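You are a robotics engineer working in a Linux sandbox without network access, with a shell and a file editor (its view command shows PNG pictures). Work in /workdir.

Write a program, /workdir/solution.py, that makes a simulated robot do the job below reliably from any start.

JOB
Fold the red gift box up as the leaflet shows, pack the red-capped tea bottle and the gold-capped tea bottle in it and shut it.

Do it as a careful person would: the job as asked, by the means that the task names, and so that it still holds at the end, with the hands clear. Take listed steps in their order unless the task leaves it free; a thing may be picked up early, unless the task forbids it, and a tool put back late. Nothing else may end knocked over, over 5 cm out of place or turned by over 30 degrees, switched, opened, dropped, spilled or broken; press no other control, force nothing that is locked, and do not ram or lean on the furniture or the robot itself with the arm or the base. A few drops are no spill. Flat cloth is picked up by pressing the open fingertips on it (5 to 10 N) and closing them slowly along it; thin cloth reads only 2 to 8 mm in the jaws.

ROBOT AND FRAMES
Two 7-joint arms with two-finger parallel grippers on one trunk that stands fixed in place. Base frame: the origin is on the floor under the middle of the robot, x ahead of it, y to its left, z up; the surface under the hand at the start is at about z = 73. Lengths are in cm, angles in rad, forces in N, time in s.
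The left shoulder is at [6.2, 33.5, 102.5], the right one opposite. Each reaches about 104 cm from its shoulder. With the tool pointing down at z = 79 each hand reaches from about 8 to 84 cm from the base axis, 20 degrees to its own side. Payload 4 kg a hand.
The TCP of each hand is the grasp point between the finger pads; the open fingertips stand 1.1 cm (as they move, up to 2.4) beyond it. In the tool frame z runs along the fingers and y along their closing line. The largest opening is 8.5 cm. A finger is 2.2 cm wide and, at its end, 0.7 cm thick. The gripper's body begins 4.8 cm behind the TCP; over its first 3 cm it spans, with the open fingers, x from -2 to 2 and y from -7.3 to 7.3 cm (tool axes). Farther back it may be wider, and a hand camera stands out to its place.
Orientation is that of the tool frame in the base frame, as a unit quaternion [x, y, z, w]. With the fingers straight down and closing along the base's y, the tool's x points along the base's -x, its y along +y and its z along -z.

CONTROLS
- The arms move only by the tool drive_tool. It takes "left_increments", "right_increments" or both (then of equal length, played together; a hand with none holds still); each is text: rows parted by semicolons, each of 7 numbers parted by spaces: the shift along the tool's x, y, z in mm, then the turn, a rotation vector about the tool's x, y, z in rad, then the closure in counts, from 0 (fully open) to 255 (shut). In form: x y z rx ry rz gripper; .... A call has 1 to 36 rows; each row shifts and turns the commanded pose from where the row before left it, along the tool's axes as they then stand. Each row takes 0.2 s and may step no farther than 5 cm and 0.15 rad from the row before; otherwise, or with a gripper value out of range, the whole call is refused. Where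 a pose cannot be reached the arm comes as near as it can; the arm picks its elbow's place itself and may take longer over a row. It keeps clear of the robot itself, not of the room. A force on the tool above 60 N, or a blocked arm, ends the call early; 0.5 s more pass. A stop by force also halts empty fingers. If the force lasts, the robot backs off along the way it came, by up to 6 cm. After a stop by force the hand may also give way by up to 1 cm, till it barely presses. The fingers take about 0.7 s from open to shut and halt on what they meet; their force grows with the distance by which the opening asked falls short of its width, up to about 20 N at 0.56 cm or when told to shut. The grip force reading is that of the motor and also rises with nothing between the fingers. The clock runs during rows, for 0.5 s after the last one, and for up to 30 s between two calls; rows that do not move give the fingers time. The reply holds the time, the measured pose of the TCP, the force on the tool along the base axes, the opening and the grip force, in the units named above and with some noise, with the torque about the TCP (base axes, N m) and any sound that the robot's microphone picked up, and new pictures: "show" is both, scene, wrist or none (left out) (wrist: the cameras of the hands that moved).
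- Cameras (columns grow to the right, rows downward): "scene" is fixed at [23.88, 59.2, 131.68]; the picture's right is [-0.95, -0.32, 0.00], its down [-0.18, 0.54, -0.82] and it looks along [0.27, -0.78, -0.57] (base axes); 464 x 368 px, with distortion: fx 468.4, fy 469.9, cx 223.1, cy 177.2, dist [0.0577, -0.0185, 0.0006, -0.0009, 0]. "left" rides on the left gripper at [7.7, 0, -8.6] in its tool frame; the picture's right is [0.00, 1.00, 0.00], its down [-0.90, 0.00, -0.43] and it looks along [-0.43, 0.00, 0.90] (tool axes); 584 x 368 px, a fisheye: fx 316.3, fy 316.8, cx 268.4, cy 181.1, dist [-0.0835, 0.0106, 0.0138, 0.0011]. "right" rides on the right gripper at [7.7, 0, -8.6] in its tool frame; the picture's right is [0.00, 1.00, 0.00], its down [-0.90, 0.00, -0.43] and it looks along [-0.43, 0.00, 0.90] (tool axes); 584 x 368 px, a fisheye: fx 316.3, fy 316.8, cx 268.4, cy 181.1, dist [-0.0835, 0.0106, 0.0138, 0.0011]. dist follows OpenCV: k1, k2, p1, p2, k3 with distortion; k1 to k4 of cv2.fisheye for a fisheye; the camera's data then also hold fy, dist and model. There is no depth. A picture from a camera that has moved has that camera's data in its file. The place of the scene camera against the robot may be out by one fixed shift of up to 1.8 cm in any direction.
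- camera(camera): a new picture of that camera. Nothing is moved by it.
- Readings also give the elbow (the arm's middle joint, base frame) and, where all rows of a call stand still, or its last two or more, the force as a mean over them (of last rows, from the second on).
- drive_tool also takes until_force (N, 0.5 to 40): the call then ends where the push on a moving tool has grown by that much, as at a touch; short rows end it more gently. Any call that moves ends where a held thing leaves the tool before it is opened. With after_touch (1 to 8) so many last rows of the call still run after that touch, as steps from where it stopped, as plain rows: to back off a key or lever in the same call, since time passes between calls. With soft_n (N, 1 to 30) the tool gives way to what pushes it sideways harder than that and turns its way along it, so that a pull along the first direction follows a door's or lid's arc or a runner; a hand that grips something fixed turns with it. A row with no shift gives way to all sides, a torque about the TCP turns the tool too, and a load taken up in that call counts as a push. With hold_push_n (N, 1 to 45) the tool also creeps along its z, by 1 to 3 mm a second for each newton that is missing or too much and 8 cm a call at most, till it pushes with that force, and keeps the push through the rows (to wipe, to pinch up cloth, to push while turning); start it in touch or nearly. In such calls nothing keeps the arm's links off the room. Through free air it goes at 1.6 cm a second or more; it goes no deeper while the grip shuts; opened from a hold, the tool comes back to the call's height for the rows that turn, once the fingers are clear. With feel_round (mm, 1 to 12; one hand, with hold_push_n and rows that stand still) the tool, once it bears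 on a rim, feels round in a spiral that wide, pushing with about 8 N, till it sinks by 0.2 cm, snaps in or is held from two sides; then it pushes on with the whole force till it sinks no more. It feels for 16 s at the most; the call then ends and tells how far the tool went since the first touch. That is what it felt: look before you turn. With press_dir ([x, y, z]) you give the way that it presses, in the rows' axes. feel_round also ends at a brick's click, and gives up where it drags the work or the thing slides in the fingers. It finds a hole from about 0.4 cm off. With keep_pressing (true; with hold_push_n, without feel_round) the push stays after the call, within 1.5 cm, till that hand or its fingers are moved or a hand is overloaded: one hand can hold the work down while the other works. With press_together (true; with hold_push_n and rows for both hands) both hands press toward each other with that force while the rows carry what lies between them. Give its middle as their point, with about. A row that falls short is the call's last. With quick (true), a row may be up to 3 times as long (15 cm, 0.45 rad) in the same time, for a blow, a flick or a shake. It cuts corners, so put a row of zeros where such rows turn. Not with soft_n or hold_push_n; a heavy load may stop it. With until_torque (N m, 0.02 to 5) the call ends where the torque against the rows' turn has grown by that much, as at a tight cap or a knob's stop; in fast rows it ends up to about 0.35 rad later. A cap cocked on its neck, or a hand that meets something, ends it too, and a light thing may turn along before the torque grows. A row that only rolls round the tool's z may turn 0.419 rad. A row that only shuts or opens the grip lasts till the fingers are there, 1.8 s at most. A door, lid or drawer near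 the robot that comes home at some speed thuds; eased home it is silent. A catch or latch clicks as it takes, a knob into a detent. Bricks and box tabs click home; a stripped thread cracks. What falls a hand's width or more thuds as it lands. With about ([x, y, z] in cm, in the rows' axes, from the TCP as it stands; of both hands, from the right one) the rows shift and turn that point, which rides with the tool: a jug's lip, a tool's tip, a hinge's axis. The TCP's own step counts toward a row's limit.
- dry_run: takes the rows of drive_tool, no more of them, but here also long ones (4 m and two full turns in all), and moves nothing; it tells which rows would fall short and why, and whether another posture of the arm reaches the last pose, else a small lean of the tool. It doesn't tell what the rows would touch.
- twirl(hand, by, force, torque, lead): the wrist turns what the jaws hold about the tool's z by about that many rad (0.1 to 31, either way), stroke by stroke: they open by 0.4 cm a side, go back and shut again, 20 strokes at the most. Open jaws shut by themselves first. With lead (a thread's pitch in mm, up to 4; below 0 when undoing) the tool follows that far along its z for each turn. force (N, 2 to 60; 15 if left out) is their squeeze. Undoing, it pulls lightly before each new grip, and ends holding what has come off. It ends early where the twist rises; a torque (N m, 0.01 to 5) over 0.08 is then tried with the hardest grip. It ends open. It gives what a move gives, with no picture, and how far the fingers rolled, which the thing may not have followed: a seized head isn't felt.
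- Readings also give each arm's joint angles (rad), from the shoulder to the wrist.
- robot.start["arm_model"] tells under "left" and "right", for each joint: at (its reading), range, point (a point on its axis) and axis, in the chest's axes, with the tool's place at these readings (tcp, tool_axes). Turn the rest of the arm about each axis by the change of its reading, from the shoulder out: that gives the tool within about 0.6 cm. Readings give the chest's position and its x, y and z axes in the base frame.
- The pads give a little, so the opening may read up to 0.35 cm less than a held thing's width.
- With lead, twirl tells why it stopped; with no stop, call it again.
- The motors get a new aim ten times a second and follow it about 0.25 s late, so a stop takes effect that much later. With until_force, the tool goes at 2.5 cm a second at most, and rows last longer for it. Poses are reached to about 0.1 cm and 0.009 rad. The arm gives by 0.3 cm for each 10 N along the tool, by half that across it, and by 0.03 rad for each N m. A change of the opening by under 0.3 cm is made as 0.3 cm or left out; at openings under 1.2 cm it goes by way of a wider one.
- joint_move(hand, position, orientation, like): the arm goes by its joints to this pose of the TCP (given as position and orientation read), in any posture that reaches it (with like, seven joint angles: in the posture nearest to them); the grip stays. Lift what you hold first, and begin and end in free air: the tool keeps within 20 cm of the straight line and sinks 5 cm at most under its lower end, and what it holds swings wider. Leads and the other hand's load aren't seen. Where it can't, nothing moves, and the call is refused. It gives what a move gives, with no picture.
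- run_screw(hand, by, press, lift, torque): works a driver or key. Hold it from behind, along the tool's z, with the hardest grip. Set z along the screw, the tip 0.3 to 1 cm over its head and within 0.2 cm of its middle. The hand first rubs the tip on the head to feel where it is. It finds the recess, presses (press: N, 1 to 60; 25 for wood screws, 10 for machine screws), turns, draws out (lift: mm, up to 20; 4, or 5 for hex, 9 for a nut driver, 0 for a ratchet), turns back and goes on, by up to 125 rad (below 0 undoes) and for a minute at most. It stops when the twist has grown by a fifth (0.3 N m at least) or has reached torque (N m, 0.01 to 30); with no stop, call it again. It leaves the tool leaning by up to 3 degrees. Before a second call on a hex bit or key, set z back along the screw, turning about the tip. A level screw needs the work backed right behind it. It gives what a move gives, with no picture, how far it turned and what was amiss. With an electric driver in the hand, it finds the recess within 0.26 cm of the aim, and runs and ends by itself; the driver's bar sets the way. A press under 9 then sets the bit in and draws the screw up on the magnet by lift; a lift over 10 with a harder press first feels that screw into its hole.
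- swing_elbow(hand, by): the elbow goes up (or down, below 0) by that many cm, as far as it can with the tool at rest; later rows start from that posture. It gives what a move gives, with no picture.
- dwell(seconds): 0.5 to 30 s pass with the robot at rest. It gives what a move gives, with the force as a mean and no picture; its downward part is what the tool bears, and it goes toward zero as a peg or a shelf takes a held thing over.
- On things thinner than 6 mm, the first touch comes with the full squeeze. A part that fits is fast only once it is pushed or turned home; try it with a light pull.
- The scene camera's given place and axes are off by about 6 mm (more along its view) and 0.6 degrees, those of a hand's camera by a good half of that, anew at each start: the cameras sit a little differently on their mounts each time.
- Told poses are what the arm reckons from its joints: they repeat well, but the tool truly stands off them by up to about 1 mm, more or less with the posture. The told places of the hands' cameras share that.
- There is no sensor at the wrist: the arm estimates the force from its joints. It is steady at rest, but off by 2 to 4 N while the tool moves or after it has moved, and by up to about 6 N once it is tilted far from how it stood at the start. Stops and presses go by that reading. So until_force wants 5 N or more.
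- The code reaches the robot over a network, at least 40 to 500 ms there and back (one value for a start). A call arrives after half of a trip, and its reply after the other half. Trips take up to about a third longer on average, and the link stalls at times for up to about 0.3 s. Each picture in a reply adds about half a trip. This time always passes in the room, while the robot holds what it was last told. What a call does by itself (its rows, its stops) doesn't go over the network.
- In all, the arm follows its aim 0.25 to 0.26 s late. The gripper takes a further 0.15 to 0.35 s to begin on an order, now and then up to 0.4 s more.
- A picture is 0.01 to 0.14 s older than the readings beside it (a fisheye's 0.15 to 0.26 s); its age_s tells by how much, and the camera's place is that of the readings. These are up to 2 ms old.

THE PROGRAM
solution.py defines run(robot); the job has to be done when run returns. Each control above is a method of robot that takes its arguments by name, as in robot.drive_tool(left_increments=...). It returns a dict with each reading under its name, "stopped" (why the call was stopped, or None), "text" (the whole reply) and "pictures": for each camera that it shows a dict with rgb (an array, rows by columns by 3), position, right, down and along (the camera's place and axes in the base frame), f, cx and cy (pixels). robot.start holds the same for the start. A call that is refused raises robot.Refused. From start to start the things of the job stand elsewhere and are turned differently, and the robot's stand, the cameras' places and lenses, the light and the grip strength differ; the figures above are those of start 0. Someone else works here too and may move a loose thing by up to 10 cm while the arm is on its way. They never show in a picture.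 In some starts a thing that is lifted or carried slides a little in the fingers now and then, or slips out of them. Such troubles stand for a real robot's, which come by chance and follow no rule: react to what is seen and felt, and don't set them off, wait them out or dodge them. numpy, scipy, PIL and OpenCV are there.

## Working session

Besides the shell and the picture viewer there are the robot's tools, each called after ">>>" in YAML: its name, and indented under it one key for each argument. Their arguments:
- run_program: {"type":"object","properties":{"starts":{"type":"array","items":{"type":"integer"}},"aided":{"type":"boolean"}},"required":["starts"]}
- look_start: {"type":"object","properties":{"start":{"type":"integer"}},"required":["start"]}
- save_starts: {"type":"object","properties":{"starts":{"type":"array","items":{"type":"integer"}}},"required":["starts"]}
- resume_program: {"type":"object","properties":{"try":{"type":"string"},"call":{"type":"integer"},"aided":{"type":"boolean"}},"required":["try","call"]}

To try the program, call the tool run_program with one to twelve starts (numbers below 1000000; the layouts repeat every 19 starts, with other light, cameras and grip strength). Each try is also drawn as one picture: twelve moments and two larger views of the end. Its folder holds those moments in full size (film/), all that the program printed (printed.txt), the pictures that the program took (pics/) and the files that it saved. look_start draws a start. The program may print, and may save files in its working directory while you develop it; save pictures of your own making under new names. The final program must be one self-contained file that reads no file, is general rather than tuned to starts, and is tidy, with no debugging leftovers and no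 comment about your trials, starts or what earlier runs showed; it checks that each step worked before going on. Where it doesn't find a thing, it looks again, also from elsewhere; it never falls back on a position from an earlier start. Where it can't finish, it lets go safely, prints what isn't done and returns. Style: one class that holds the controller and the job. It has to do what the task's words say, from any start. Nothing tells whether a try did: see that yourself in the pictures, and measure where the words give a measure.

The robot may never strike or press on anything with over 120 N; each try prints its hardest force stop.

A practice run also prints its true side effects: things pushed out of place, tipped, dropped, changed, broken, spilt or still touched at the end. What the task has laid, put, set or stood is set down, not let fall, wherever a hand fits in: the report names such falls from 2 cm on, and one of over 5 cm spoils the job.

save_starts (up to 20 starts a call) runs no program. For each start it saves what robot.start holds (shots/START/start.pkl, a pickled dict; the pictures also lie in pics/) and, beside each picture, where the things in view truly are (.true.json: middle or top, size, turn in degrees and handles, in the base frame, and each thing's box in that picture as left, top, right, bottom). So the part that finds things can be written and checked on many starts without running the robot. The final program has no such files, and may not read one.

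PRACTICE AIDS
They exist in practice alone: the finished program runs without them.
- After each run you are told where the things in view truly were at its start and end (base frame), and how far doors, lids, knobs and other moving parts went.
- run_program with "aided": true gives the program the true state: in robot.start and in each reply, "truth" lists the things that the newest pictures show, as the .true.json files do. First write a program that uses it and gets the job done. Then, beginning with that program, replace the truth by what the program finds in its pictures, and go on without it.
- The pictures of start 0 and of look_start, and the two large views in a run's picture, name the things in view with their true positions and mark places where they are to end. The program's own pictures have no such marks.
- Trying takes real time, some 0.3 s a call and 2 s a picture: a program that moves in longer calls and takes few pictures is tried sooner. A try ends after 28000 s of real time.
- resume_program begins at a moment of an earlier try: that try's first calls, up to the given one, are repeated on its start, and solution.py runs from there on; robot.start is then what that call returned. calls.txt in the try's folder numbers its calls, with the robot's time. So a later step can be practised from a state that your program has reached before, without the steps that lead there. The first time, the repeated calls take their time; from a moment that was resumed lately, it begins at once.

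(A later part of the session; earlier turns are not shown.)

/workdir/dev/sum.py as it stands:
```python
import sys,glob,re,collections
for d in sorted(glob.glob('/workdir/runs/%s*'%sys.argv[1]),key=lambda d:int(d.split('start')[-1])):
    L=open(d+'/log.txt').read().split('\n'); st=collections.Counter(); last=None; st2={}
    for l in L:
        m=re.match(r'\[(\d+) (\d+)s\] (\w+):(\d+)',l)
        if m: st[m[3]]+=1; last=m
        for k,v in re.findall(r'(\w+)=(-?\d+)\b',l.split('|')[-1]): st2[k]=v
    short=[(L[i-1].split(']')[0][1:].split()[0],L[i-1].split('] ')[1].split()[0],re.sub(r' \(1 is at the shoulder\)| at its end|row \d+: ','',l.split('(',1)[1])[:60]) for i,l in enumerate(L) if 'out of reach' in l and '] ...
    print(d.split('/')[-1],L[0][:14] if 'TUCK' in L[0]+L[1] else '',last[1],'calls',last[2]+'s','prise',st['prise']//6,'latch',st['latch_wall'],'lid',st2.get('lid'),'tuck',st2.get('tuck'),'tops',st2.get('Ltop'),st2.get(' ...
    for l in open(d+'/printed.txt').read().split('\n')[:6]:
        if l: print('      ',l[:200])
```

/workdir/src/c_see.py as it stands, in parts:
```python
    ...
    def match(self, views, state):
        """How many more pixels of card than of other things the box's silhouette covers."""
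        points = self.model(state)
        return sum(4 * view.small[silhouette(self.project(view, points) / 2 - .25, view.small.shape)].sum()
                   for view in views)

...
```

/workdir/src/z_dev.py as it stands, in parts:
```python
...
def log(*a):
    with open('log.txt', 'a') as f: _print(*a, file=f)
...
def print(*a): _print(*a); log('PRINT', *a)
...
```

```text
truly, at the start (base frame, cm): red gift box middle [48.9, 3.2, 73.1], turned -178.0 degrees; red-capped tea bottle middle [57.6, 35.8, 80.3], turned 145.0 degrees; red gift box inside top [48.9, 2.8, 73.3], turned -178.0 degrees; gold-capped tea bottle middle [52.3, -40.4, 80.3], turned 162.0 degrees; red bottle cap middle [57.6, 35.8, 87.2], turned 145.0 degrees; gold bottle cap middle [52.3, -40.4, 87.2], turned 162.0 degrees; red gift box lid middle [49.6, -16.7, 73.1], turned to 0.0 degrees (shut 90.0, open 0.0); red gift box tuck flap middle [49.9, -26.3, 73.1], turned to -0.0 degrees (shut 90.0, open 0.0); red gift box left lid wing middle [60.6, -16.5, 73.1], turned to 0.0 degrees (shut 90.0, open 0.0); red gift box right lid wing middle [38.6, -17.2, 73.1], turned to 0.0 degrees (shut 90.0, open 0.0); red gift box back wall middle [49.2, -6.9, 73.1], turned to -0.0 degrees (shut 90.0, open 0.0); red gift box left back ear middle [61.5, -6.3, 73.1], turned to 0.0 degrees (shut 90.0, open 0.0); red gift box right back ear middle [36.9, -7.1, 73.1], turned to 0.0 degrees (shut 90.0, open 0.0); red gift box front wall middle [48.6, 13.2, 73.1], turned to 0.0 degrees (shut 90.0, open 0.0); red gift box left front ear middle [60.9, 13.5, 73.1], turned to -0.0 degrees (shut 90.0, open 0.0); red gift box right front ear middle [36.3, 12.7, 73.1], turned to -0.0 degrees (shut 90.0, open 0.0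)
truly, at the end (base frame, cm): red gift box left wall top middle [51.4, 8.8, 79.9], turned to 84.5 degrees (shut 90.0, open 0.0); red gift box right wall top middle [51.0, -9.9, 79.9], turned to 88.1 degrees (shut 90.0, open 0.0); red gift box left lid wing middle [51.4, 7.8, 77.1], turned to 92.9 degrees (shut 90.0, open 0.0); red gift box left outer wall middle [51.4, 9.1, 76.5], turned to 89.6 degrees (shut 90.0, open 0.0); red gift box left inner wall middle [51.4, 8.4, 76.6], turned to 94.8 degrees (shut 90.0, open 0.0); red gift box right lid wing middle [51.0, -8.9, 77.1], turned to 93.8 degrees (shut 90.0, open 0.0); red gift box right outer wall middle [51.0, -10.2, 76.5], turned to 89.6 degrees (shut 90.0, open 0.0); red gift box right inner wall middle [51.0, -9.5, 76.6], turned to 91.3 degrees (shut 90.0, open 0.0); red gift box lid middle [51.2, -0.6, 79.6], turned to 90.9 degrees (shut 90.0, open 0.0); red gift box front wall middle [44.5, -0.4, 76.5], turned to 89.2 degrees (shut 90.0, open 0.0); red gift box back wall middle [57.8, -0.7, 76.5], turned to 91.1 degrees (shut 90.0, open 0.0); gift box leaflet middle [84.1, 0.0, 86.3], turned -90.0 degrees
truly, parts that move: red gift box lid turns from 90 (shut) to 0 (open) degrees: 0 at the start, -105.2 to 90.9 on the way, 90.9 at the end; red gift box tuck flap turns from 90 (shut) to 0 (open) degrees: -0 at the start, -0 to 142.2 on the way, 88.7 at the end; red gift box left lid wing turns from 90 (shut) to 0 (open) degrees: 0 at the start, 0 to 158.9 on the way, 92.9 at the end; red gift box right lid wing turns from 90 (shut) to 0 (open) degrees: 0 at the start, 0 to 159.5 on the way, 93.8 at the end; red gift box back wall turns from 90 (shut) to 0 (open) degrees: -0 at the start, -0 to 134.6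 on the way, 91.1 at the end; red gift box left back ear turns from 90 (shut) to 0 (open) degrees: 0 at the start, -0.6 to 150.8 on the way, 89.6 at the end; red gift box right back ear turns from 90 (shut) to 0 (open) degrees: 0 at the start, -0.6 to 147.6 on the way, 89.6 at the end; red gift box front wall turns from 90 (shut) to 0 (open) degrees: 0 at the start, 0 to 135.3 on the way, 89.2 at the end
The box is folded up, packed with both bottles and shut.

start 479: the program ran to its end; ended at 1117 s after 430 calls; force stops 0; side effects: none; picture: runs/060_start479/film.png
truly, at the start (base frame, cm): red gift box middle [49.6, -1.2, 73.1], turned -45.0 degrees; red-capped tea bottle middle [39.3, 37.4, 80.3], turned 105.0 degrees; red gift box inside top [49.8, -0.9, 73.3], turned -45.0 degrees; gold-capped tea bottle middle [48.9, -31.0, 80.3], turned -44.0 degrees; gold bottle cap middle [48.9, -31.0, 87.2], turned -44.0 degrees; red bottle cap middle [39.3, 37.4, 87.2], turned 105.0 degrees; red gift box right front ear middle [51.2, -16.9, 73.1], turned to -0.0 degrees (shut 90.0, open 0.0); red gift box right outer wall middle [58.7, -10.4, 73.1], turned to 0.0 degrees (shut 90.0, open 0.0); red gift box right wall top middle [61.3, -13.0, 73.1], turned to 0.0 degrees (shut 90.0, open 0.0); red gift box right inner wall middle [63.9, -15.6, 73.1], turned to 0.0 degrees (shut 90.0, open 0.0); red gift box front wall middle [42.4, -8.3, 73.1], turned to 0.0 degrees (shut 90.0, open 0.0); red gift box left lid wing middle [56.0, 20.8, 73.1], turned to 0.0 degrees (shut 90.0, open 0.0); red gift box left back ear middle [47.9, 14.5, 73.1], turned to 0.0 degrees (shut 90.0, open 0.0); red gift box right back ear middle [65.3, -3.0,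 73.1], turned to 0.0 degrees (shut 90.0, open 0.0); red gift box left inner wall middle [35.2, 13.2, 73.1], turned to 0.0 degrees (shut 90.0, open 0.0); red gift box left wall top middle [37.8, 10.6, 73.1], turned to 0.0 degrees (shut 90.0, open 0.0)
truly, at the end (base frame, cm): red gift box middle [51.2, -0.4, 73.1], turned -92.0 degrees; red gift box left wall top middle [51.6, 8.9, 79.9], turned to 80.0 degrees (shut 90.0, open 0.0); red gift box right wall top middle [50.8, -9.7, 79.9], turned to 89.8 degrees (shut 90.0, open 0.0); red gift box left lid wing middle [51.5, 8.0, 77.1], turned to 92.6 degrees (shut 90.0, open 0.0); red gift box left outer wall middle [51.6, 9.2, 76.5], turned to 89.7 degrees (shut 90.0, open 0.0); red gift box left inner wall middle [51.5, 8.5, 76.7], turned to 99.3 degrees (shut 90.0, open 0.0); red gift box right lid wing middle [50.8, -8.8, 77.1], turned to 93.2 degrees (shut 90.0, open 0.0); red gift box right outer wall middle [50.8, -10.1, 76.5], turned to 89.6 degrees (shut 90.0, open 0.0); red gift box right inner wall middle [50.8, -9.3, 76.6], turned to 89.6 degrees (shut 90.0, open 0.0); red gift box lid middle [51.2, -0.4, 79.6], turned to 90.9 degrees (shut 90.0, open 0.0); red gift box front wall middle [44.4, -0.1, 76.5], turned to 89.2 degrees (shut 90.0, open 0.0); red gift box back wall middle [57.8, -0.7, 76.5], turned to 91.1 degrees (shut 90.0, open 0.0)
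truly, parts that move: red gift box right front ear turns from 90 (shut) to 0 (open) degrees: -0 at the start, -0 to 147.9 on the way, 89.6 at the end; red gift box right outer wall turns from 90 (shut) to 0 (open) degrees: 0 at the start, 0 to 90.5 on the way, 89.6 at the end; red gift box right wall top turns from 90 (shut) to 0 (open) degrees: 0 at the start, 0 to 91.2 on the way, 89.8 at the end; red gift box right inner wall turns from 90 (shut) to 0 (open) degrees: 0 at the start, 0 to 154.4 on the way, 89.6 at the end; red gift box front wall turns from 90 (shut) to 0 (open) degrees: 0 at the start, 0 to 133.4 on the way, 89.2 at the end; red gift box left lid wing turns from 90 (shut) to 0 (open) degrees: 0 at the start, 0 to 158.1 on the way, 92.6 at the end; red gift box left back ear turns from 90 (shut) to 0 (open) degrees: 0 at the start, -0.5 to 151.8 on the way, 89.6 at the end; red gift box right back ear turns from 90 (shut) to 0 (open) degrees: 0 at the start, -0.6 to 150.4 on the way, 89.6 at the end
The box is folded up, packed with both bottles and shut.

start 502: the program ran to its end; ended at 1287 s after 459 calls; force stops 0; side effects: none; picture: runs/060_start502/film.png
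truly, at the start (base frame, cm): red gift box middle [40.4, 4.7, 73.1], turned -124.0 degrees; red-capped tea bottle middle [49.7, 31.6, 80.3], turned -123.0 degrees; red gift box inside top [40.7, 4.5, 73.3], turned -124.0 degrees; gold-capped tea bottle middle [38.1, -32.8, 80.3], turned 96.0 degrees; red bottle cap middle [49.7, 31.6, 87.2], turned -123.0 degrees; gold bottle cap middle [38.1, -32.8, 87.2], turned 96.0 degrees; red gift box left inner wall middle [51.9, 21.5, 73.1], turned to 0.0 degrees (shut 90.0, open 0.0); red gift box left wall top middle [49.8, 18.5, 73.1], turned to 0.0 degrees (shut 90.0, open 0.0); red gift box left front ear middle [39.2, 20.5, 73.1], turned to -0.0 degrees (shut 90.0, open 0.0); red gift box left outer wall middle [47.8, 15.5, 73.1], turned to 0.0 degrees (shut 90.0, open 0.0); red gift box right lid wing middle [50.7, -15.7, 73.1], turned to 0.0 degrees (shut 90.0, open 0.0); red gift box lid middle [56.8, -6.6, 73.1], turned to -0.0 degrees (shut 90.0, open 0.0); red gift box right back ear middle [41.6, -11.0, 73.1], turned to 0.0 degrees (shut 90.0, open 0.0); red gift box tuck flap middle [64.7, -11.9, 73.1], turned to -0.0 degrees (shut 90.0, open 0.0); red gift box back wall middle [48.7, -1.0, 73.1], turned to -0.0 degrees (shut 90.0, open 0.0); red gift box left back ear middle [55.5, 9.3, 73.1], turned to 0.0 degrees (shut 90.0, open 0.0)
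truly, at the end (base frame, cm): red gift box middle [51.3, -0.5, 73.1], turned -90.0 degrees; red gift box left wall top middle [51.2, 8.8, 79.9], turned to 79.8 degrees (shut 90.0, open 0.0); red gift box right wall top middle [51.3, -9.9, 79.9], turned to 87.4 degrees (shut 90.0, open 0.0); red gift box left lid wing middle [51.2, 7.8, 77.1], turned to 93.3 degrees (shut 90.0, open 0.0); red gift box left outer wall middle [51.2, 9.1, 76.5], turned to 89.7 degrees (shut 90.0, open 0.0); red gift box left inner wall middle [51.2, 8.4, 76.7], turned to 99.5 degrees (shut 90.0, open 0.0); red gift box right lid wing middle [51.3, -8.9, 77.1], turned to 93.1 degrees (shut 90.0, open 0.0); red gift box right outer wall middle [51.3, -10.2, 76.5], turned to 89.6 degrees (shut 90.0, open 0.0); red gift box right inner wall middle [51.3, -9.5, 76.6], turned to 92.0 degrees (shut 90.0, open 0.0); red gift box lid middle [51.3, -0.5, 79.6], turned to 90.9 degrees (shut 90.0, open 0.0); red gift box front wall middle [44.5, -0.6, 76.5], turned to 89.2 degrees (shut 90.0, open 0.0); red gift box back wall middle [57.9, -0.5, 76.5], turned to 91.1 degrees (shut 90.0, open 0.0); gift box leaflet middle [84.8, -0.4, 86.3], turned -90.0 degrees
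truly, parts that move: red gift box left inner wall turns from 90 (shut) to 0 (open) degrees: 0 at the start, 0 to 154.6 on the way, 99.5 at the end; red gift box left wall top turns from 90 (shut) to 0 (open) degrees: 0 at the start, 0 to 80.9 on the way, 79.8 at the end; red gift box left front ear turns from 90 (shut) to 0 (open) degrees: -0 at the start, -0 to 151.1 on the way, 89.6 at the end; red gift box left outer wall turns from 90 (shut) to 0 (open) degrees: 0 at the start, 0 to 90.5 on the way, 89.7 at the end; red gift box right lid wing turns from 90 (shut) to 0 (open) degrees: 0 at the start, 0 to 158.8 on the way, 93.1 at the end; red gift box lid turns from 90 (shut) to 0 (open) degrees: -0 at the start, -107.8 to 90.9 on the way, 90.9 at the end; red gift box right back ear turns from 90 (shut) to 0 (open) degrees: 0 at the start, -0.7 to 148.1 on the way, 89.6 at the end; red gift box tuck flap turns from 90 (shut) to 0 (open) degrees: -0 at the start, -0 to 142.3 on the way, 88.8 at the end
The box is folded up, packed with both bottles and shut.
```

```bash
cd /workdir; python3 dev/sum.py 060 | cut -c1-200; awk '/hover:/{c++} c>=3' runs/060_start436/log.txt | grep -vE "rise:|straighten:" | cut -c1-210
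```

```text
060_start104  466 calls 1174s prise 8 latch 25 lid 88 tuck 84 tops 94 88 short 0 []
       The box is folded up, packed with both bottles and shut.
060_start310  424 calls 1232s prise 6 latch 21 lid 87 tuck 84 tops 90 86 short 0 []
       The box is folded up, packed with both bottles and shut.
060_start330  427 calls 1135s prise 6 latch 21 lid 87 tuck 88 tops 90 89 short 0 []
       The box is folded up, packed with both bottles and shut.
060_start354  439 calls 1129s prise 7 latch 24 lid 89 tuck 88 tops 88 91 short 0 []
       The box is folded up, packed with both bottles and shut.
060_start374  416 calls 1040s prise 6 latch 21 lid 88 tuck 85 tops 84 83 short 0 []
       The box is folded up, packed with both bottles and shut.
060_start396  417 calls 1086s prise 6 latch 21 lid 88 tuck 88 tops 90 98 short 0 []
       The box is folded up, packed with both bottles and shut.
060_start416  431 calls 1091s prise 6 latch 22 lid 87 tuck 87 tops 82 86 short 0 []
       The box is folded up, packed with both bottles and shut.
060_start436  443 calls 1201s prise 6 latch 33 lid 88 tuck 90 tops 89 93 short 0 []
       While trying to shut the lid: something keeps the lid from going down.
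       The box is folded up, packed with both bottles and shut.
060_start451  419 calls 1121s prise 6 latch 23 lid 88 tuck 88 tops 86 92 short 0 []
       The box is folded up, packed with both bottles and shut.
060_start457  418 calls 1102s prise 6 latch 21 lid 89 tuck 82 tops 86 89 short 0 []
       The box is folded up, packed with both bottles and shut.
060_start479  430 calls 1116s prise 6 latch 34 lid 88 tuck 88 tops 81 91 short 0 []
       The box is folded up, packed with both bottles and shut.
060_start502  459 calls 1287s prise 6 latch 39 lid 88 tuck 88 tops 90 88 short 0 []
       The box is folded up, packed with both bottles and shut.
[355 986s] hover:1034 R(45.1 11.6 25.8) F(-0 2 1) | 
    V bottle gold 0.39 [ 63.15 -45.     0.     0.  ] err 0.15
[356 988s] carry:1058 R(45.2 11.8 13.8) F(0 1 1) | 
[357 990s] carry:1059 R(45.2 11.9 12.7) F(0 1 1) o3.88 | 
[358 990s] carry:1062 R(45.2 11.9 13.3) F(0 0 -3) o3.88 | gol@62.9,-45.0,80.9
[359 994s] carry:1066 R(15.1 -0.4 13.8) F(2 2 4) o4.09 | gol@51.1,-16.3,80.6 t11
[360 994s] watch:601 | 
   ! taken
    V hover shift 0.00 gain 1.000
[361 996s] carry:1066 R(15.0 -0.4 21.3) F(-1 0 -3) o4.09 | gol@51.0,-16.2,88.1 t11
[362 998s] carry:1066 R(5.1 0.6 21.2) F(-1 2 -2) o4.09 | gol@51.9,-6.2,88.1 t11
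[363 1000s] carry:1066 R(4.8 0.8 15.2) F(-1 -1 22) o4.15 | @51.2,-2.5,-93 t46 Rtop=94 gol@51.7,-7.2,82.9 t22 lid=-62
[364 1001s] set_down:1051 R(4.6 0.8 15.1) F(-3 -2 31) o4.15 | gol@51.8,-7.1,82.8 t23
[365 1004s] set_down:1053 R(4.7 0.8 15.7) F(-1 0 1) o6.04 | @51.2,-2.1,-93 t43 Rtop=93 gol@51.8,-6.6,82.8 t25
[366 1005s] set_down:1054 R(5.1 0.6 22.1) F(-0 0 1) o6.01 | @51.6,-1.8,-102 Lwing=92 gol@52.5,-1.5,76.1 t90
   ! heard: thud
[370 1012s] take:571 L(-17.6 -4.3 31.5) F(-0 -0 0) R(17.6 2.5 32.3) F(-1 3 -1) | 
    V box 51.8,-1.9,258.5 err 0.22 -0.11 0.5 agree 0.85 Ltop=90(80)
    V bottle gold 0.01 [53.49 -2.12  0.    0.  ] err 1.17
    V bottle gold 0.32 [52.27 -1.16 90.   70.2 ] err 0.41
[371 1016s] hover:1034 L(-48.1 1.3 25.8) F(0 -3 -0) | 
    V bottle red 0.44 [62.95 44.9   0.    0.  ] err 0.18
[372 1018s] carry:1058 L(-48.1 1.6 13.7) F(-0 -0 -0) | 
[373 1020s] carry:1059 L(-48.2 1.7 12.6) F(-1 -0 -1) o3.97 | 
[374 1021s] carry:1062 L(-48.1 1.7 13.5) F(1 -0 -4) o3.97 | red@62.8,44.9,81.1
[375 1025s] carry:1066 L(-15.2 -4.1 13.5) F(-2 -2 -5) o3.97 | red@50.5,13.8,81.1
[376 1025s] watch:601 | 
   ! taken
    V hover shift 0.00 gain 1.000
[377 1027s] carry:1066 L(-15.1 -4.1 21.3) F(-0 -3 -6) o3.97 | red@50.6,13.7,89.0
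[378 1030s] carry:1066 L(4.9 -3.1 21.3) F(1 -2 -3) o3.97 | red@47.6,-6.2,88.9
[379 1031s] carry:1066 L(4.8 -3.1 13.6) F(2 -1 -3) o3.97 | gol@53.5,-1.8,76.1 t90 red@47.6,-6.1,81.3
[380 1033s] set_down:1051 L(4.9 -3.1 13.0) F(0 -1 -1) o3.97 | red@47.6,-6.1,80.6
[381 1034s] set_down:1053 L(4.9 -3.1 13.3) F(0 -1 0) o6.01 | 
[382 1036s] set_down:1054 L(4.9 -3.1 22.0) F(1 -1 0) o6.01 | 
[386 1048s] take:571 L(-15.0 -7.8 31.5) F(1 -3 -1) R(17.9 6.3 32.3) F(-1 2 -1) | 
    V box 51.6,-1.8,258.3 err -0.03 0.01 0.3 agree 0.84 Ltop=90(80)
    V bottle red 0.58 [47.57 -6.09  0.    0.  ] err 0.07
[387 1053s] lay_down:1096 R(12.4 -3.0 14.5) F(-1 0 -5) o6.01 elb95 | 
[388 1053s] watch:601 | 
   ! taken
    V hover shift 0.00 gain 1.000
[389 1055s] lay_down:1098 R(4.4 -3.1 14.5) F(-1 -0 -6) o6.01 elb91 | 
[390 1057s] lay_down:1099 R(4.0 -3.1 14.6) F(-1 -0 -6) o3.97 elb91 | 
[391 1062s] lay_down:1100 R(-6.6 -3.0 2.2) F(0 -0 -3) o3.97 | gol@54.6,-1.9,76.1 t90 red@48.9,-1.5,76.2 t90
[392 1064s] lay_down:1101 R(-6.6 -3.0 2.3) F(0 -0 -0) o4.59 | red@48.6,-1.4,76.1 t90
[393 1067s] lay_down:1102 R(-6.6 0.7 15.8) F(0 -0 -2) o4.59 | 
[397 1078s] take:571 L(-14.9 -7.9 31.6) F(1 -1 -2) R(17.8 6.4 32.3) F(-1 1 -0) | 
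    V box 51.6,-1.8,258.4 err 0.04 -0.04 0.4 agree 0.89 Ltop=90(80)
    V bottle red 0.15 [49.7  -3.51  0.    0.  ] err 2.37
    V bottle red 0.46 [ 48.19  -3.56  90.   264.6 ] err 2.20
[398 1082s] approach:596 L(-9.6 -4.5 17.0) F(-2 -2 0) R(6.9 20.6 19.2) F(-1 2 -1) | 
    V hover shift 0.00 gain 1.000
[399 1084s] bring_lid_over:969 L(-9.6 -4.5 8.5) F(0 0 -0) R(2.5 21.8 10.4) F(-1 3 -0) | 
[400 1086s] bring_lid_over:970 L(-9.7 -4.3 6.9) F(-1 -6 16) | 
[401 1091s] bring_lid_over:971 R(3.5 -0.6 15.7) F(-1 3 1) | lid=42
[402 1093s] bring_lid_over:972 L(-20.1 -9.0 15.1) F(0 -1 -1) | bwall=91
[403 1094s] bring_lid_over:973 R(3.5 -1.6 14.6) F(0 3 2) | lid=50
[404 1099s] bring_lid_over:974 | 
[405 1102s] bring_lid_over:975 R(3.5 8.9 26.4) F(0 3 0) | lid=9
[409 1110s] take:571 L(-14.9 -7.8 31.5) F(2 -1 -2) R(17.8 6.4 32.4) F(-0 2 -2) | 
    V box 51.7,-1.8,258.6 err 0.07 -0.03 0.6 agree 1.01 lid=10(9) tuck=82(84) Ltop=90(80)
[410 1115s] approach:596 L(-18.0 -9.0 15.0) F(-1 -2 1) R(3.5 7.9 25.5) F(-0 1 -0) | 
    V hover shift 0.00 gain 1.000
[411 1119s] shut_lid:988 R(3.5 -2.2 13.9) F(-1 2 1) | lid=54
[412 1122s] shut_lid:989 L(-4.5 -10.3 14.3) F(1 -3 -1) | 
[413 1126s] shut_lid:990 L(-4.5 -5.7 9.8) F(-0 -5 0) | tuck=114
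[414 1127s] shut_lid:993 L(-4.5 -5.5 9.5) F(-0 -7 -3) R(3.5 -2.5 13.4) F(-1 3 2) | lid=56 tuck=118
[415 1128s] shut_lid:993 L(-4.5 -5.6 9.2) F(-0 -6 -1) R(3.5 -2.9 12.9) F(0 4 1) | lid=59 tuck=122
[416 1130s] shut_lid:993 L(-4.5 -5.6 9.0) F(0 -5 -2) R(3.5 -3.1 12.5) F(1 4 4) | Lwing=89 gol@54.6,-1.8,76.2 t92 lid=62
[417 1131s] shut_lid:993 L(-4.5 -6.0 8.9) F(-0 -5 -2) R(3.5 -3.4 12.0) F(0 6 5) | gol@54.6,-1.8,76.4 t95 lid=64 tuck=118
[418 1133s] shut_lid:993 L(-4.5 -6.4 8.9) F(-0 -6 -2) R(3.5 -3.6 11.4) F(-1 6 6) | gol@54.5,-1.8,76.5 t97 lid=67 tuck=112
[419 1138s] shut_lid:998 L(-22.0 -10.0 26.0) F(1 -2 -0) | gol@54.5,-1.8,76.6 t98 tuck=103
[420 1140s] shut_lid:999 R(3.5 -4.1 10.3) F(0 4 5) | gol@54.5,-1.8,76.7 t101 lid=73 tuck=102
   ! stopped in row 7 (right hand): the force on the tool changed by as much as was asked; the commanded pose now lies on the row's line, as far along as the tool got
PRINT While trying to shut the lid: something keeps the lid from going down.
[421 1146s] withdraw:360 L(-22.0 -10.0 26.0) F(1 -2 -0) R(4.2 -4.1 30.1) F(-1 2 -1) | Ltop=79 gol@54.8,-2.2,76.1 t90 lid=32 tuck=84
[425 1152s] take:571 L(-14.9 -7.8 31.5) F(1 -2 -2) R(17.9 6.3 32.4) F(-2 2 -1) | 
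    V box 51.7,-1.8,258.6 err 0.06 -0.01 0.6 agree 1.03 lid=33(32) tuck=82(84) Ltop=90(79) Lin=90(100)
[426 1156s] approach:596 L(-18.1 -9.0 15.0) F(1 -1 -1) R(3.5 3.1 25.0) F(-0 3 -0) | 
    V hover shift 0.16 gain 1.001
[427 1160s] shut_lid:988 R(3.5 -2.2 13.9) F(-1 2 1) | lid=54
[428 1163s] shut_lid:989 L(-4.5 -10.3 14.4) F(0 -2 -2) | 
[429 1166s] shut_lid:990 L(-4.5 -5.6 9.7) F(2 -3 -0) | lid=56 tuck=115
[430 1168s] shut_lid:993 L(-4.5 -5.5 9.5) F(1 -4 -2) R(3.5 -2.5 13.5) F(0 5 1) | tuck=118
[431 1169s] shut_lid:993 L(-4.5 -5.5 9.2) F(2 -4 -1) R(3.5 -2.9 12.9) F(-1 4 2) | lid=60 tuck=120
[432 1171s] shut_lid:993 L(-4.5 -5.6 9.0) F(0 -4 -2) R(3.5 -3.2 12.4) F(-1 5 2) | @51.7,-1.9,-103 lid=63 red@48.8,-1.4,76.1 t90 tuck=119
[433 1172s] shut_lid:993 L(-4.5 -6.0 8.9) F(1 -4 -2) R(3.5 -3.5 11.8) F(0 4 2) | lid=66 tuck=114
[434 1173s] shut_lid:993 L(-4.5 -6.4 8.9) F(-0 -4 -3) R(3.5 -3.8 11.2) F(-1 3 3) | @51.8,-1.9,-104 gol@54.9,-2.4,76.1 t90 lid=69 tuck=104
[435 1179s] shut_lid:998 L(-22.1 -10.0 26.0) F(-1 -2 0) | tuck=103
[436 1182s] shut_lid:999 R(3.5 -4.6 8.2) F(-0 1 1) | lid=83 tuck=96
[437 1184s] shut_lid:1002 R(3.5 -4.6 6.6) F(0 1 6) | lid=91 tuck=89
[438 1190s] shut_lid:1003 | 
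[439 1194s] shut_lid:1004 R(3.5 -4.6 21.1) F(-1 1 1) | 
[443 1201s] take:571 L(-15.0 -7.7 31.5) F(1 -2 -0) R(17.9 6.3 32.5) F(-1 2 -0) | 
    V box 51.9,-1.9,256.8 err 0.05 -0.00 0.8 agree 0.97 lid=88(91) tuck=90(89) Ltop=89(79) Lin=90(100)
PRINT The box is folded up, packed with both bottles and shut.
END 
```

View /workdir/runs/060_start436/film.png

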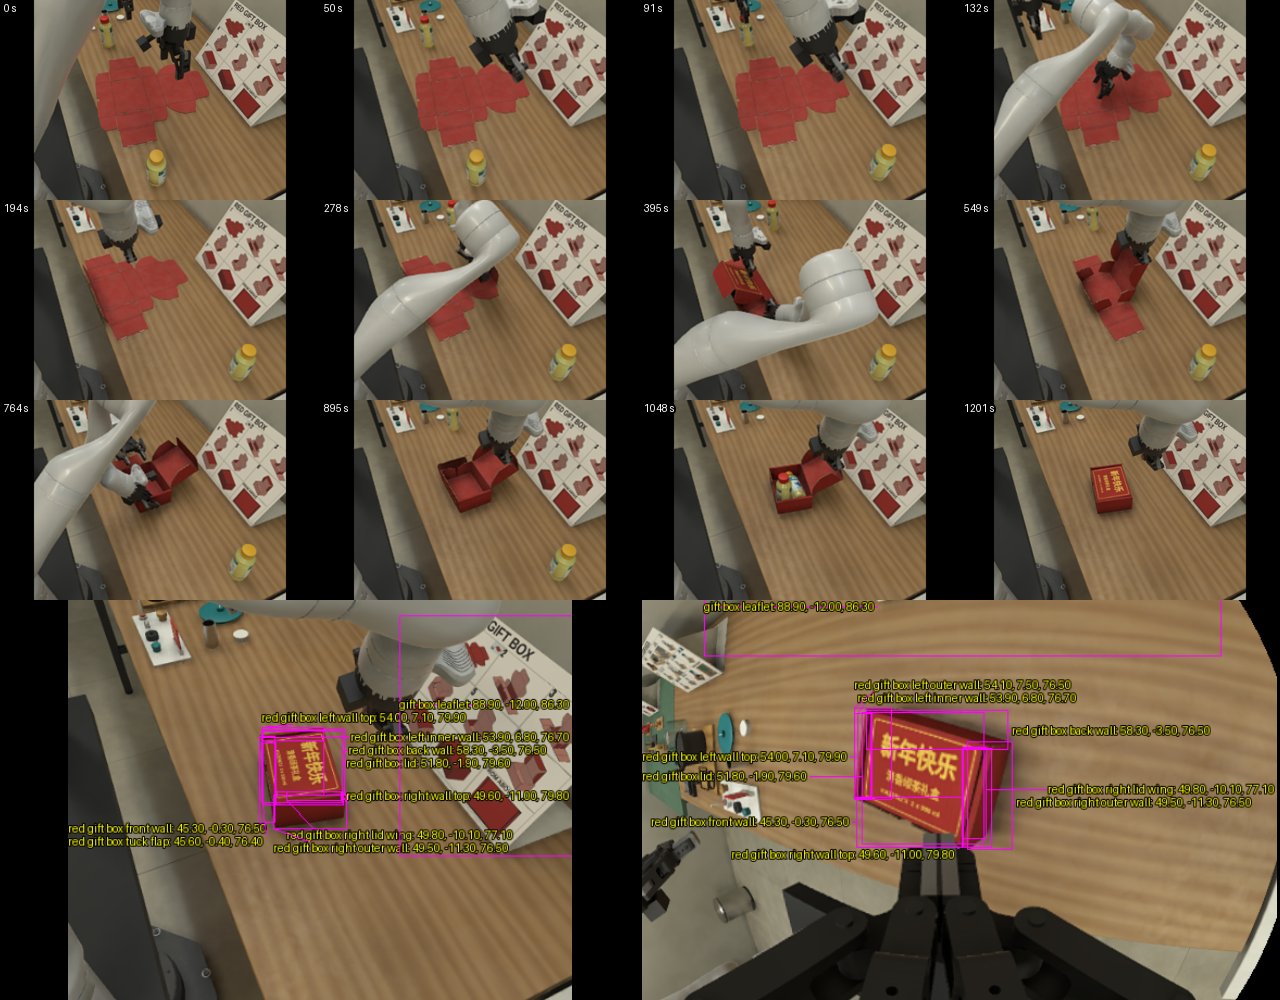

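```bash
cd /workdir; python3 - <<'E'
import glob,re
for d in sorted(glob.glob('runs/0[56][089]*'),key=lambda d:(d[5:8],int(d.split('start')[-1]))):
    if d[5:8] not in ('058','059','060'): continue
    out=[]
    for l in open(d+'/log.txt'):
        m=re.match(r'\[(\d+) \d+s\] (carry|set_down|lay_down):\d+ [LR]\(\S+ \S+ (\S+)\) F\(\S+ \S+ (\S+)\)(?: o(\S+))?.*\|(.*)',l)
        if m and m[5] and float(m[5])<4.5:
            b=re.findall(r'(gol|red)@[-\d.]+,[-\d.]+,([\d.]+)(?: t(\d+))?',m[6])
            if b and m[2]!='lay_down': out.append('%.1f%s'%(float(m[3])+73-float(b[-1][1]),'t'+b[-1][2] if b[-1][2] else ''))
    print(d[5:],' '.join(out))
E
```

```text
058_start0 5.2 5.3 5.3 5.4 5.3 5.3 5.4 5.4
058_start1 5.3 5.4 5.3 5.4 5.3 5.3 5.3 5.3
058_start3 5.3 5.3 5.3 5.3 5.3 5.3 5.4 5.4
058_start4 5.3 5.4 5.4 5.4 5.3 5.3 5.2 5.3
058_start6 5.4 5.4 5.3 5.3 5.3 5.4 5.3 5.3
058_start7 5.4 5.4 5.3 5.4 5.2 5.3 5.3 5.3
058_start12 5.3 5.3 5.3 5.3 5.6t15 5.6t16 5.3 5.3
058_start13 5.4t1 5.4 5.3 5.4 5.3 5.3 5.3 5.3
058_start15 5.3 5.3 5.3 5.4 5.3 5.4 5.2t1 5.2 5.3
058_start16 5.3 5.4 5.3 5.4 5.3 5.3 5.3 5.4
058_start17 5.3 5.4 5.3 5.3 5.3 5.3 5.3t1 5.3
058_start18 5.3 5.3 5.3 5.4 5.3 5.3 5.4 5.3
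059_start97 5.3 5.3 5.3 5.3 5.3 5.3t1 5.3 5.3
059_start104 5.4 5.3 5.4 5.4t1 5.3t1 5.3t1 5.3t1 5.4 5.3t1
059_start124 5.3 5.3 5.3 5.3 6.0t12 5.9t13 5.3t1 5.3 5.3 5.3 5.3 5.3
059_start144 5.4 5.3 5.4 5.3t1 5.4 5.4 5.4 5.3
059_start166 5.3 5.2 5.3 5.3 5.3 5.3 5.4 5.3
059_start171 5.3 5.3 5.4 5.4 5.3 5.4 5.3 5.3
059_start191 5.3 5.3t1 5.3 5.3 5.3t1 5.2t1 5.2 5.2
059_start212 5.3 5.4 5.4 5.3 5.4 5.3 5.3 5.4
059_start232 5.3 5.3 5.4 5.3 5.2 5.3 5.3 5.4
059_start252 5.3 5.3 5.4 5.3 5.4 5.4 5.3 5.3
059_start274 5.3 5.3 5.3 5.4t1 5.4 5.3 5.4 5.2 5.3
059_start300 5.2 5.3 5.3 5.3 5.2t1 5.3t1 5.3 5.4
060_start104 5.3 5.3 5.4 5.3 5.2 5.3 5.3 5.3t1 5.4t1 5.3t1 5.4 5.4 5.4t1 5.3t1 5.4 5.3t1 5.3t1 5.3 5.4
060_start310 5.3 5.3 5.4 5.3t1 5.3t1 5.4t1 5.4t1 5.3t1 5.2t1 5.3t1 5.3t1 5.3 5.2t1 5.3 5.3t1 5.3t1 5.3 5.3 5.3 5.3 5.3
060_start330 5.4 5.3 5.4 5.3 5.3 5.3 5.4 5.4t1 5.4t1 5.4t1 5.4t1 5.3t1 5.3t1 5.3 5.3 5.3t1 5.3t1 5.4t1 5.3t1
060_start354 5.3 5.3 5.3 5.3 5.3 5.4 5.3 5.3 5.4 5.4 5.4 5.4 5.4 5.4 5.3 5.4t1 5.3 5.4
060_start374 5.4 5.4 5.4 5.5 5.4 5.5 5.3 5.2 5.3 5.2 5.3 5.3 5.2t1 5.3t1 5.3 5.3 5.3 5.3 5.3
060_start396 5.3 5.3 5.3 5.3 5.3 5.3 5.3 5.3 5.3 5.3t1 5.3t1 5.3t1 5.3 5.3 5.3 5.3 5.3 5.3
060_start416 5.3 5.3 5.3 5.3 5.3 5.3 5.3 5.3 5.4 5.3 5.4 5.3 5.3 6.1t11 6.1t10 6.0t10 6.1t9 5.4 5.3 5.4
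060_start436 5.3 5.4 5.4 5.3 5.3 5.3 5.4 6.2t11 6.2t11 6.1t11 5.3t22 5.3t23 5.4 5.4 5.3 5.4 5.3 5.4
060_start451 5.3 5.3t1 5.3 5.3 5.3 5.3 5.3t1 5.3 5.3 5.3 5.3 5.3 5.3 5.3 5.4 5.4 5.4 5.4
060_start457 5.2t1 5.3 5.3 5.3 5.4 5.3 5.3 5.2 5.3 5.2 5.3 5.3t1 5.3 5.3 5.4t1 5.3t1 5.3t1 5.4t1 5.4
060_start479 5.3 5.3 5.3 5.3 5.3 5.4 5.3 5.3t1 5.3t1 5.3t1 5.3t1 5.4t1 5.3 5.3 5.3 5.3 5.3 5.3
060_start502 5.3 5.8t17 5.3 5.3 5.3 5.3 5.3 5.3 5.3 5.3 5.4 5.3 5.3 5.4 5.3 6.0t14 6.1t13 6.2t13 6.2t10 5.3 5.3 5.3
```

```bash
cd /workdir; f(){ grep -E "carry|set_down|hover|lay_down|V bottle|   !|PRINT" runs/$1/log.txt | grep -vE "left the tool|taken|V hover|heard: click" | grep -B$2 -A$3 -E "(gol|red)@[0-9.,-]+ t(9|1[0-9])( |$)" | cut -c1-170; echo; }; f 058_start12 4 5; f 059_start124 3 9; f 060_start416 3 9; f 060_start502 3 9
```

```text
[18 53s] carry:722 R(51.3 18.9 13.4) F(-0 -1 -4) o3.87 | gol@63.0,-45.0,81.1
[19 55s] carry:723 R(51.2 18.9 12.6) F(-0 -1 -0) o3.87 | gol@63.0,-45.0,80.3
[20 56s] carry:727 R(51.2 18.9 13.1) F(0 -2 1) o6.09 | 
[21 58s] carry:728 R(51.3 18.8 22.0) F(-0 -2 -1) o6.09 | 
[330 935s] carry:722 R(5.0 0.6 13.6) F(-1 -2 -4) o4.17 | @51.4,-2.7,-98 Rin=86 gol@51.3,-6.9,81.0 t15
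[331 936s] carry:723 R(4.9 0.7 13.6) F(-1 -3 8) o4.17 | gol@51.3,-6.8,81.0 t16
[332 938s] carry:727 R(4.9 0.7 13.9) F(-0 -2 -1) o6.00 | gol@51.3,-7.3,80.9 t12
[333 940s] carry:728 R(5.0 0.6 22.0) F(1 -1 -1) o6.00 | @51.3,-3.1,-97 gol@51.5,-9.1,80.6
[338 950s] lay_down:752 R(4.3 0.5 14.5) F(-0 -4 -0) o6.09 elb96 | 
[339 952s] lay_down:753 R(4.0 0.5 14.5) F(0 -3 2) o3.96 elb96 | gol@51.3,-9.0,80.7 t2
[340 958s] lay_down:757 R(-6.8 3.3 2.2) F(-2 -3 -1) o3.96 | gol@54.3,-3.6,76.6 t86
[341 959s] lay_down:759 R(-6.7 3.3 2.3) F(0 -3 0) o4.59 | gol@54.8,-3.6,76.1 t90

[33 83s] carry:1057 L(-19.1 -23.7 13.8) F(0 -1 1) | 
[34 85s] carry:1058 L(-19.2 -23.7 12.6) F(-1 -2 1) o3.87 | 
[35 86s] carry:1061 L(-19.2 -23.7 13.4) F(1 -1 -2) o3.87 | red@41.1,30.8,81.1
[36 89s] carry:1065 L(-42.9 -13.2 13.6) F(2 -0 4) o3.96 | red@60.9,44.2,80.6 t12
[37 90s] set_down:1050 L(-43.0 -12.9 13.6) F(2 0 15) o3.96 | red@61.0,44.2,80.7 t13
[38 92s] set_down:1052 L(-43.0 -12.9 13.9) F(1 -0 2) o6.03 | red@59.8,42.6,80.5 t7
[39 94s] set_down:1053 L(-42.9 -13.2 22.0) F(-1 1 1) o6.03 | red@59.5,43.5,80.3
    V bottle red 0.44 [59.45 43.55  0.    0.  ] err 0.16
[44 102s] hover:1033 L(-39.8 -15.3 25.7) F(1 -0 -1) | 
    V bottle red 0.42 [59.45 43.4   0.    0.  ] err 0.05
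[45 104s] carry:1057 L(-39.6 -15.3 13.8) F(0 0 2) | 
[46 106s] carry:1058 L(-39.7 -15.3 12.6) F(-0 0 2) o3.87 | red@59.5,43.4,80.3 t1
[47 107s] carry:1061 L(-39.6 -15.3 13.3) F(0 0 -3) o3.87 | red@59.5,43.3,81.0
[48 108s] carry:1065 L(-43.0 -13.2 13.3) F(-0 0 -3) o3.87 | red@63.0,44.9,81.0

[364 942s] carry:1058 L(-45.3 13.1 13.8) F(0 0 1) | 
[365 944s] carry:1059 L(-45.3 13.1 12.6) F(0 0 1) o3.91 | 
[366 945s] carry:1062 L(-45.2 13.2 13.4) F(0 1 -4) o3.91 | red@62.9,45.0,81.1
[367 948s] carry:1066 L(-15.1 -4.0 13.7) F(-1 2 4) o4.08 | red@47.1,15.5,80.6 t11
[369 950s] carry:1066 L(-15.0 -4.0 21.3) F(-0 1 -4) o4.08 | red@47.1,15.3,88.2 t10
[370 953s] carry:1066 L(5.1 -3.1 21.2) F(0 1 -4) o4.08 | red@48.4,-4.7,88.2 t10
[371 954s] carry:1066 L(5.1 -3.0 14.0) F(-0 0 4) o4.08 | @50.9,-0.6,-89 red@48.4,-4.7,80.9 t9
[372 955s] set_down:1051 L(5.1 -2.9 13.9) F(-3 -0 14) o4.03 | 
[373 957s] set_down:1053 L(5.1 -3.0 14.3) F(-1 2 -0) o6.05 | red@48.6,-4.2,80.8 t4
[374 958s] set_down:1054 L(5.0 -3.1 22.0) F(-1 3 -0) o6.05 | red@48.7,-3.8,80.6
    V bottle red 0.57 [48.61 -3.82  0.    0.  ] err 0.09
[379 967s] hover:1034 R(3.3 -2.3 25.8) F(1 -1 -0) | 
    V bottle red 0.47 [48.61 -3.82  0.    0.  ] err 0.09
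[380 969s] carry:1058 R(3.3 -2.3 14.1) F(0 -2 -0) | 
[381 971s] carry:1059 R(3.3 -2.3 13.0) F(-0 -2 -0) o3.89 | 
[382 972s] carry:1062 R(3.3 -2.3 13.6) F(1 -1 -4) o3.89 | red@48.7,-3.8,81.2

[21 73s] carry:1058 R(32.2 19.6 13.8) F(-1 0 -1) | 
[22 75s] carry:1059 R(32.2 19.6 12.7) F(-2 -0 -1) o3.92 | 
[23 76s] carry:1062 R(32.2 19.6 13.5) F(-3 -1 -6) o3.92 | gol@38.1,-32.8,81.2
[24 79s] carry:1066 R(27.8 46.6 13.5) F(-0 -3 -2) o4.00 | gol@60.4,-44.0,80.7 t17
[25 81s] set_down:1051 R(27.6 46.7 13.5) F(-1 -1 10) o4.00 | 
[26 83s] set_down:1053 R(27.6 46.7 13.9) F(-0 -2 -2) o6.00 | gol@59.6,-43.4,80.6 t10
[27 84s] set_down:1054 R(27.8 46.6 22.0) F(-2 2 -4) o6.00 | gol@58.5,-43.4,80.4 t1
    V bottle gold 0.47 [ 58.3  -43.38   0.     0.  ] err 0.02
[32 93s] hover:1034 R(29.5 42.0 25.7) F(-2 -1 -2) | 
    V bottle gold 0.42 [ 58.45 -43.3    0.     0.  ] err 0.18
[33 96s] carry:1058 R(29.3 42.1 13.7) F(-2 -0 -2) | 
[34 98s] carry:1059 R(29.3 42.2 12.6) F(-2 -0 -1) o3.95 | 
[35 99s] carry:1062 R(29.4 42.1 13.4) F(-2 0 -7) o3.95 | gol@58.2,-43.3,81.1
[36 101s] carry:1066 R(27.8 46.6 13.4) F(-1 -0 -6) o3.95 | gol@62.8,-44.5,81.1
[37 102s] set_down:1051 R(27.8 46.6 12.6) F(-1 -0 -5) o3.95 | gol@62.8,-44.5,80.3
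--
[392 1118s] carry:1058 L(-45.4 12.7 13.8) F(-1 -4 0) | 
[393 1120s] carry:1059 L(-45.4 12.8 12.7) F(-1 -4 -0) o3.92 | 
[394 1122s] carry:1062 L(-45.3 12.9 13.5) F(-1 -1 -5) o3.92 | red@63.1,45.0,81.2
[395 1126s] carry:1066 L(-15.0 -4.0 13.7) F(-2 -1 5) o4.05 | red@47.9,15.7,80.7 t14
[397 1129s] carry:1066 L(-15.0 -4.0 21.1) F(-2 -2 -3) o4.05 | red@47.9,15.4,88.0 t13
[398 1132s] carry:1066 L(5.1 -3.0 21.2) F(0 -3 -3) o4.05 | red@49.1,-4.5,88.0 t13
[399 1133s] carry:1066 L(5.0 -2.9 14.1) F(1 -2 7) o4.05 | @51.1,-0.5,-88 gol@54.8,-0.4,76.1 t90 red@48.7,-4.5,80.9 t10
[400 1135s] set_down:1051 L(5.1 -2.7 14.1) F(-0 -2 18) o4.05 | 
[401 1137s] set_down:1053 L(5.1 -2.8 14.5) F(1 -1 0) o6.05 | red@49.2,-4.0,80.8 t4
[402 1139s] set_down:1054 L(5.0 -3.1 22.0) F(1 -3 2) o6.05 | red@49.3,-3.6,80.6
    V bottle red 0.61 [49.28 -3.61  0.    0.  ] err 0.02
[407 1149s] hover:1034 R(3.0 -1.9 25.8) F(1 1 -3) | 
    V bottle red 0.41 [49.28 -3.61  0.    0.  ] err 0.02
[408 1151s] carry:1058 R(3.0 -1.9 14.1) F(-0 3 0) | 
[409 1153s] carry:1059 R(3.0 -1.9 12.9) F(-0 3 0) o3.88 | 
[410 1154s] carry:1062 R(3.0 -1.9 13.5) F(-1 2 -6) o3.88 | red@49.3,-3.6,81.2
```

```bash
cd /workdir; cat > dev/inbox.py <<'E'
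import glob,re,sys,numpy as np
for d in sorted(glob.glob('runs/%s*'%sys.argv[1]),key=lambda d:int(d.split('start')[-1])):
    st={};out=[];done=False;mx={}
    for l in open(d+'/log.txt'):
        m=re.match(r'\[(\d+) \d+s\] (\w+):\d+(.*)\|(.*)',l)
        if not m: continue
        if m[2]=='bring_lid_over' and not done or m[2]=='shut_lid' and done==1:
            done+=1
            x,y,a=st['']; a=np.radians(a)
            for n in ('gol','red'):
                p=np.array(st[n][:2])-[x,y]; out.append('%s u%.1f v%.1f'%(n,p@[np.cos(a),np.sin(a)],p@[-np.sin(a),np.cos(a)]))
        for n,v in re.findall(r'(gol|red|)@([-\d.,]+)',m[4]): st[n]=[float(t) for t in v.split(',')]
        for f in re.findall(r'F\((\S+) (\S+) (\S+)\)',m[3]): mx[m[2]]=max(mx.get(m[2],0),np.linalg.norm([float(t) for t in f]))
    print(d[5:],*out[:2],'|',' '.join('%s=%.0f'%(k,v) for k,v in mx.items() if v>9 and k in('carry','set_down','lay_down','shut_lid','bring_lid_over','roll_wall','fold_lid_back','brace_walls')))
E
python3 dev/inbox.py 060; for d in runs/060*; do grep -E "V box.* lid=(8|9)[0-9]" $d/log.txt | cut -c1-120; done; for d in runs/060*; do grep "V hover" $d/log.txt | awk '{if($4>s)s=$4; if($6>g)g=$6} END{printf "%s/%s ",s,g}'; done; echo; grep -h "V bottle.* 90\. " runs/060*/log.txt | awk '{print $3,$4,$NF}' | tr '\n' ';'
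```

```text
060_start104 gol u0.6 v3.2 red u0.3 v-2.6 | brace_walls=20 roll_wall=33 bring_lid_over=14
060_start310 gol u0.3 v3.4 red u0.3 v-2.4 | brace_walls=23 roll_wall=28 lay_down=10 bring_lid_over=21
060_start330 gol u0.3 v3.4 red u0.1 v-2.5 | brace_walls=20 roll_wall=22 bring_lid_over=18
060_start354 gol u-0.1 v3.6 red u-0.0 v-2.5 | brace_walls=22 roll_wall=23 bring_lid_over=20
060_start374 gol u0.2 v3.2 red u0.0 v-2.9 | brace_walls=25 roll_wall=27 bring_lid_over=19
060_start396 gol u0.3 v3.0 red u0.3 v-2.7 | brace_walls=23 roll_wall=26 bring_lid_over=23
060_start416 gol u0.7 v3.5 red u0.2 v-2.3 | set_down=14 brace_walls=22 roll_wall=27 bring_lid_over=17
060_start436 gol u-0.5 v3.0 red u0.2 v-3.0 | carry=22 set_down=31 brace_walls=20 roll_wall=24 bring_lid_over=17
060_start451 gol u0.1 v3.7 red u0.2 v-2.9 | brace_walls=21 roll_wall=20 bring_lid_over=19
060_start457 gol u0.2 v3.2 red u0.1 v-2.4 | brace_walls=25 roll_wall=25 bring_lid_over=23
060_start479 gol u0.1 v3.0 red u0.2 v-3.3 | brace_walls=22 roll_wall=20 bring_lid_over=19
060_start502 gol u0.0 v3.7 red u0.2 v-2.5 | set_down=18 brace_walls=25 roll_wall=20 bring_lid_over=20
    V box 50.4,-1.5,268.0 err -0.07 -0.01 0.0 agree 0.99 lid=88(91) tuck=84(89)
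    V box 50.7,-0.6,270.3 err -0.01 -0.18 0.3 agree 1.01 lid=87(91) tuck=84(89) Ltop=90(80)
    V box 51.1,-1.0,270.7 err 0.01 -0.02 0.7 agree 1.04 lid=87(91) tuck=88(89) Ltop=90(80)
    V box 50.9,0.4,268.9 err -0.15 0.10 -0.1 agree 1.05 lid=89(91) tuck=88(89)
    V box 51.0,-0.7,269.0 err 0.02 0.01 -0.0 agree 0.96 lid=88(91) tuck=85(89)
    V box 51.2,-0.8,269.2 err 0.05 -0.07 0.2 agree 1.08 lid=88(91) tuck=88(89) Ltop=90(80) Rtop=98(85)
    V box 51.2,-0.6,269.1 err 0.07 0.03 0.1 agree 1.04 lid=87(91) tuck=87(89)
    V box 51.9,-1.9,256.8 err 0.05 -0.00 0.8 agree 0.97 lid=88(91) tuck=90(89) Ltop=89(79) Lin=90(100)
    V box 51.1,-0.3,269.5 err -0.11 0.02 -0.5 agree 0.91 lid=88(91) tuck=88(89)
    V box 51.2,-0.6,268.7 err -0.02 -0.04 -0.3 agree 1.03 lid=89(91) tuck=82(89)
    V box 51.2,-0.3,-92.2 err 0.04 0.08 -0.2 agree 0.99 lid=88(91) tuck=88(89)
    V box 51.3,-0.5,270.5 err -0.04 -0.02 0.5 agree 1.04 lid=88(91) tuck=88(89) Ltop=90(80)
0.45/1.012 0.52/1.016 0.52/1.010 0.40/1.006 0.38/1.009 0.38/1.002 0.38/1.008 0.38/1.003 0.38/1.005 0.53/1.010 0.38/1.009 0.38/1.009 
gold 0.09 6.00;gold 0.21 6.98;gold 0.33 0.42;red 0.52 0.46;gold 0.41 0.57;red 0.59 0.42;gold 0.08 20.21;gold 0.32 0.16;red 0.53 0.15;gold 0.32 0.21;red 0.56 0.35;gold 0.36 0.22;red 0.53 0.22;gold 0.32 0.35;red 0.52 0.05;gold 0.34 0.10;red 0.54 0.14;gold 0.32 0.41;red 0.46 2.20;gold 0.34 0.15;red 0.56 0.29;gold 0.39 0.15;red 0.58 0.13;gold 0.36 0.15;red 0.58 0.03;gold 0.35 0.22;red 0.60 0.69;
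```

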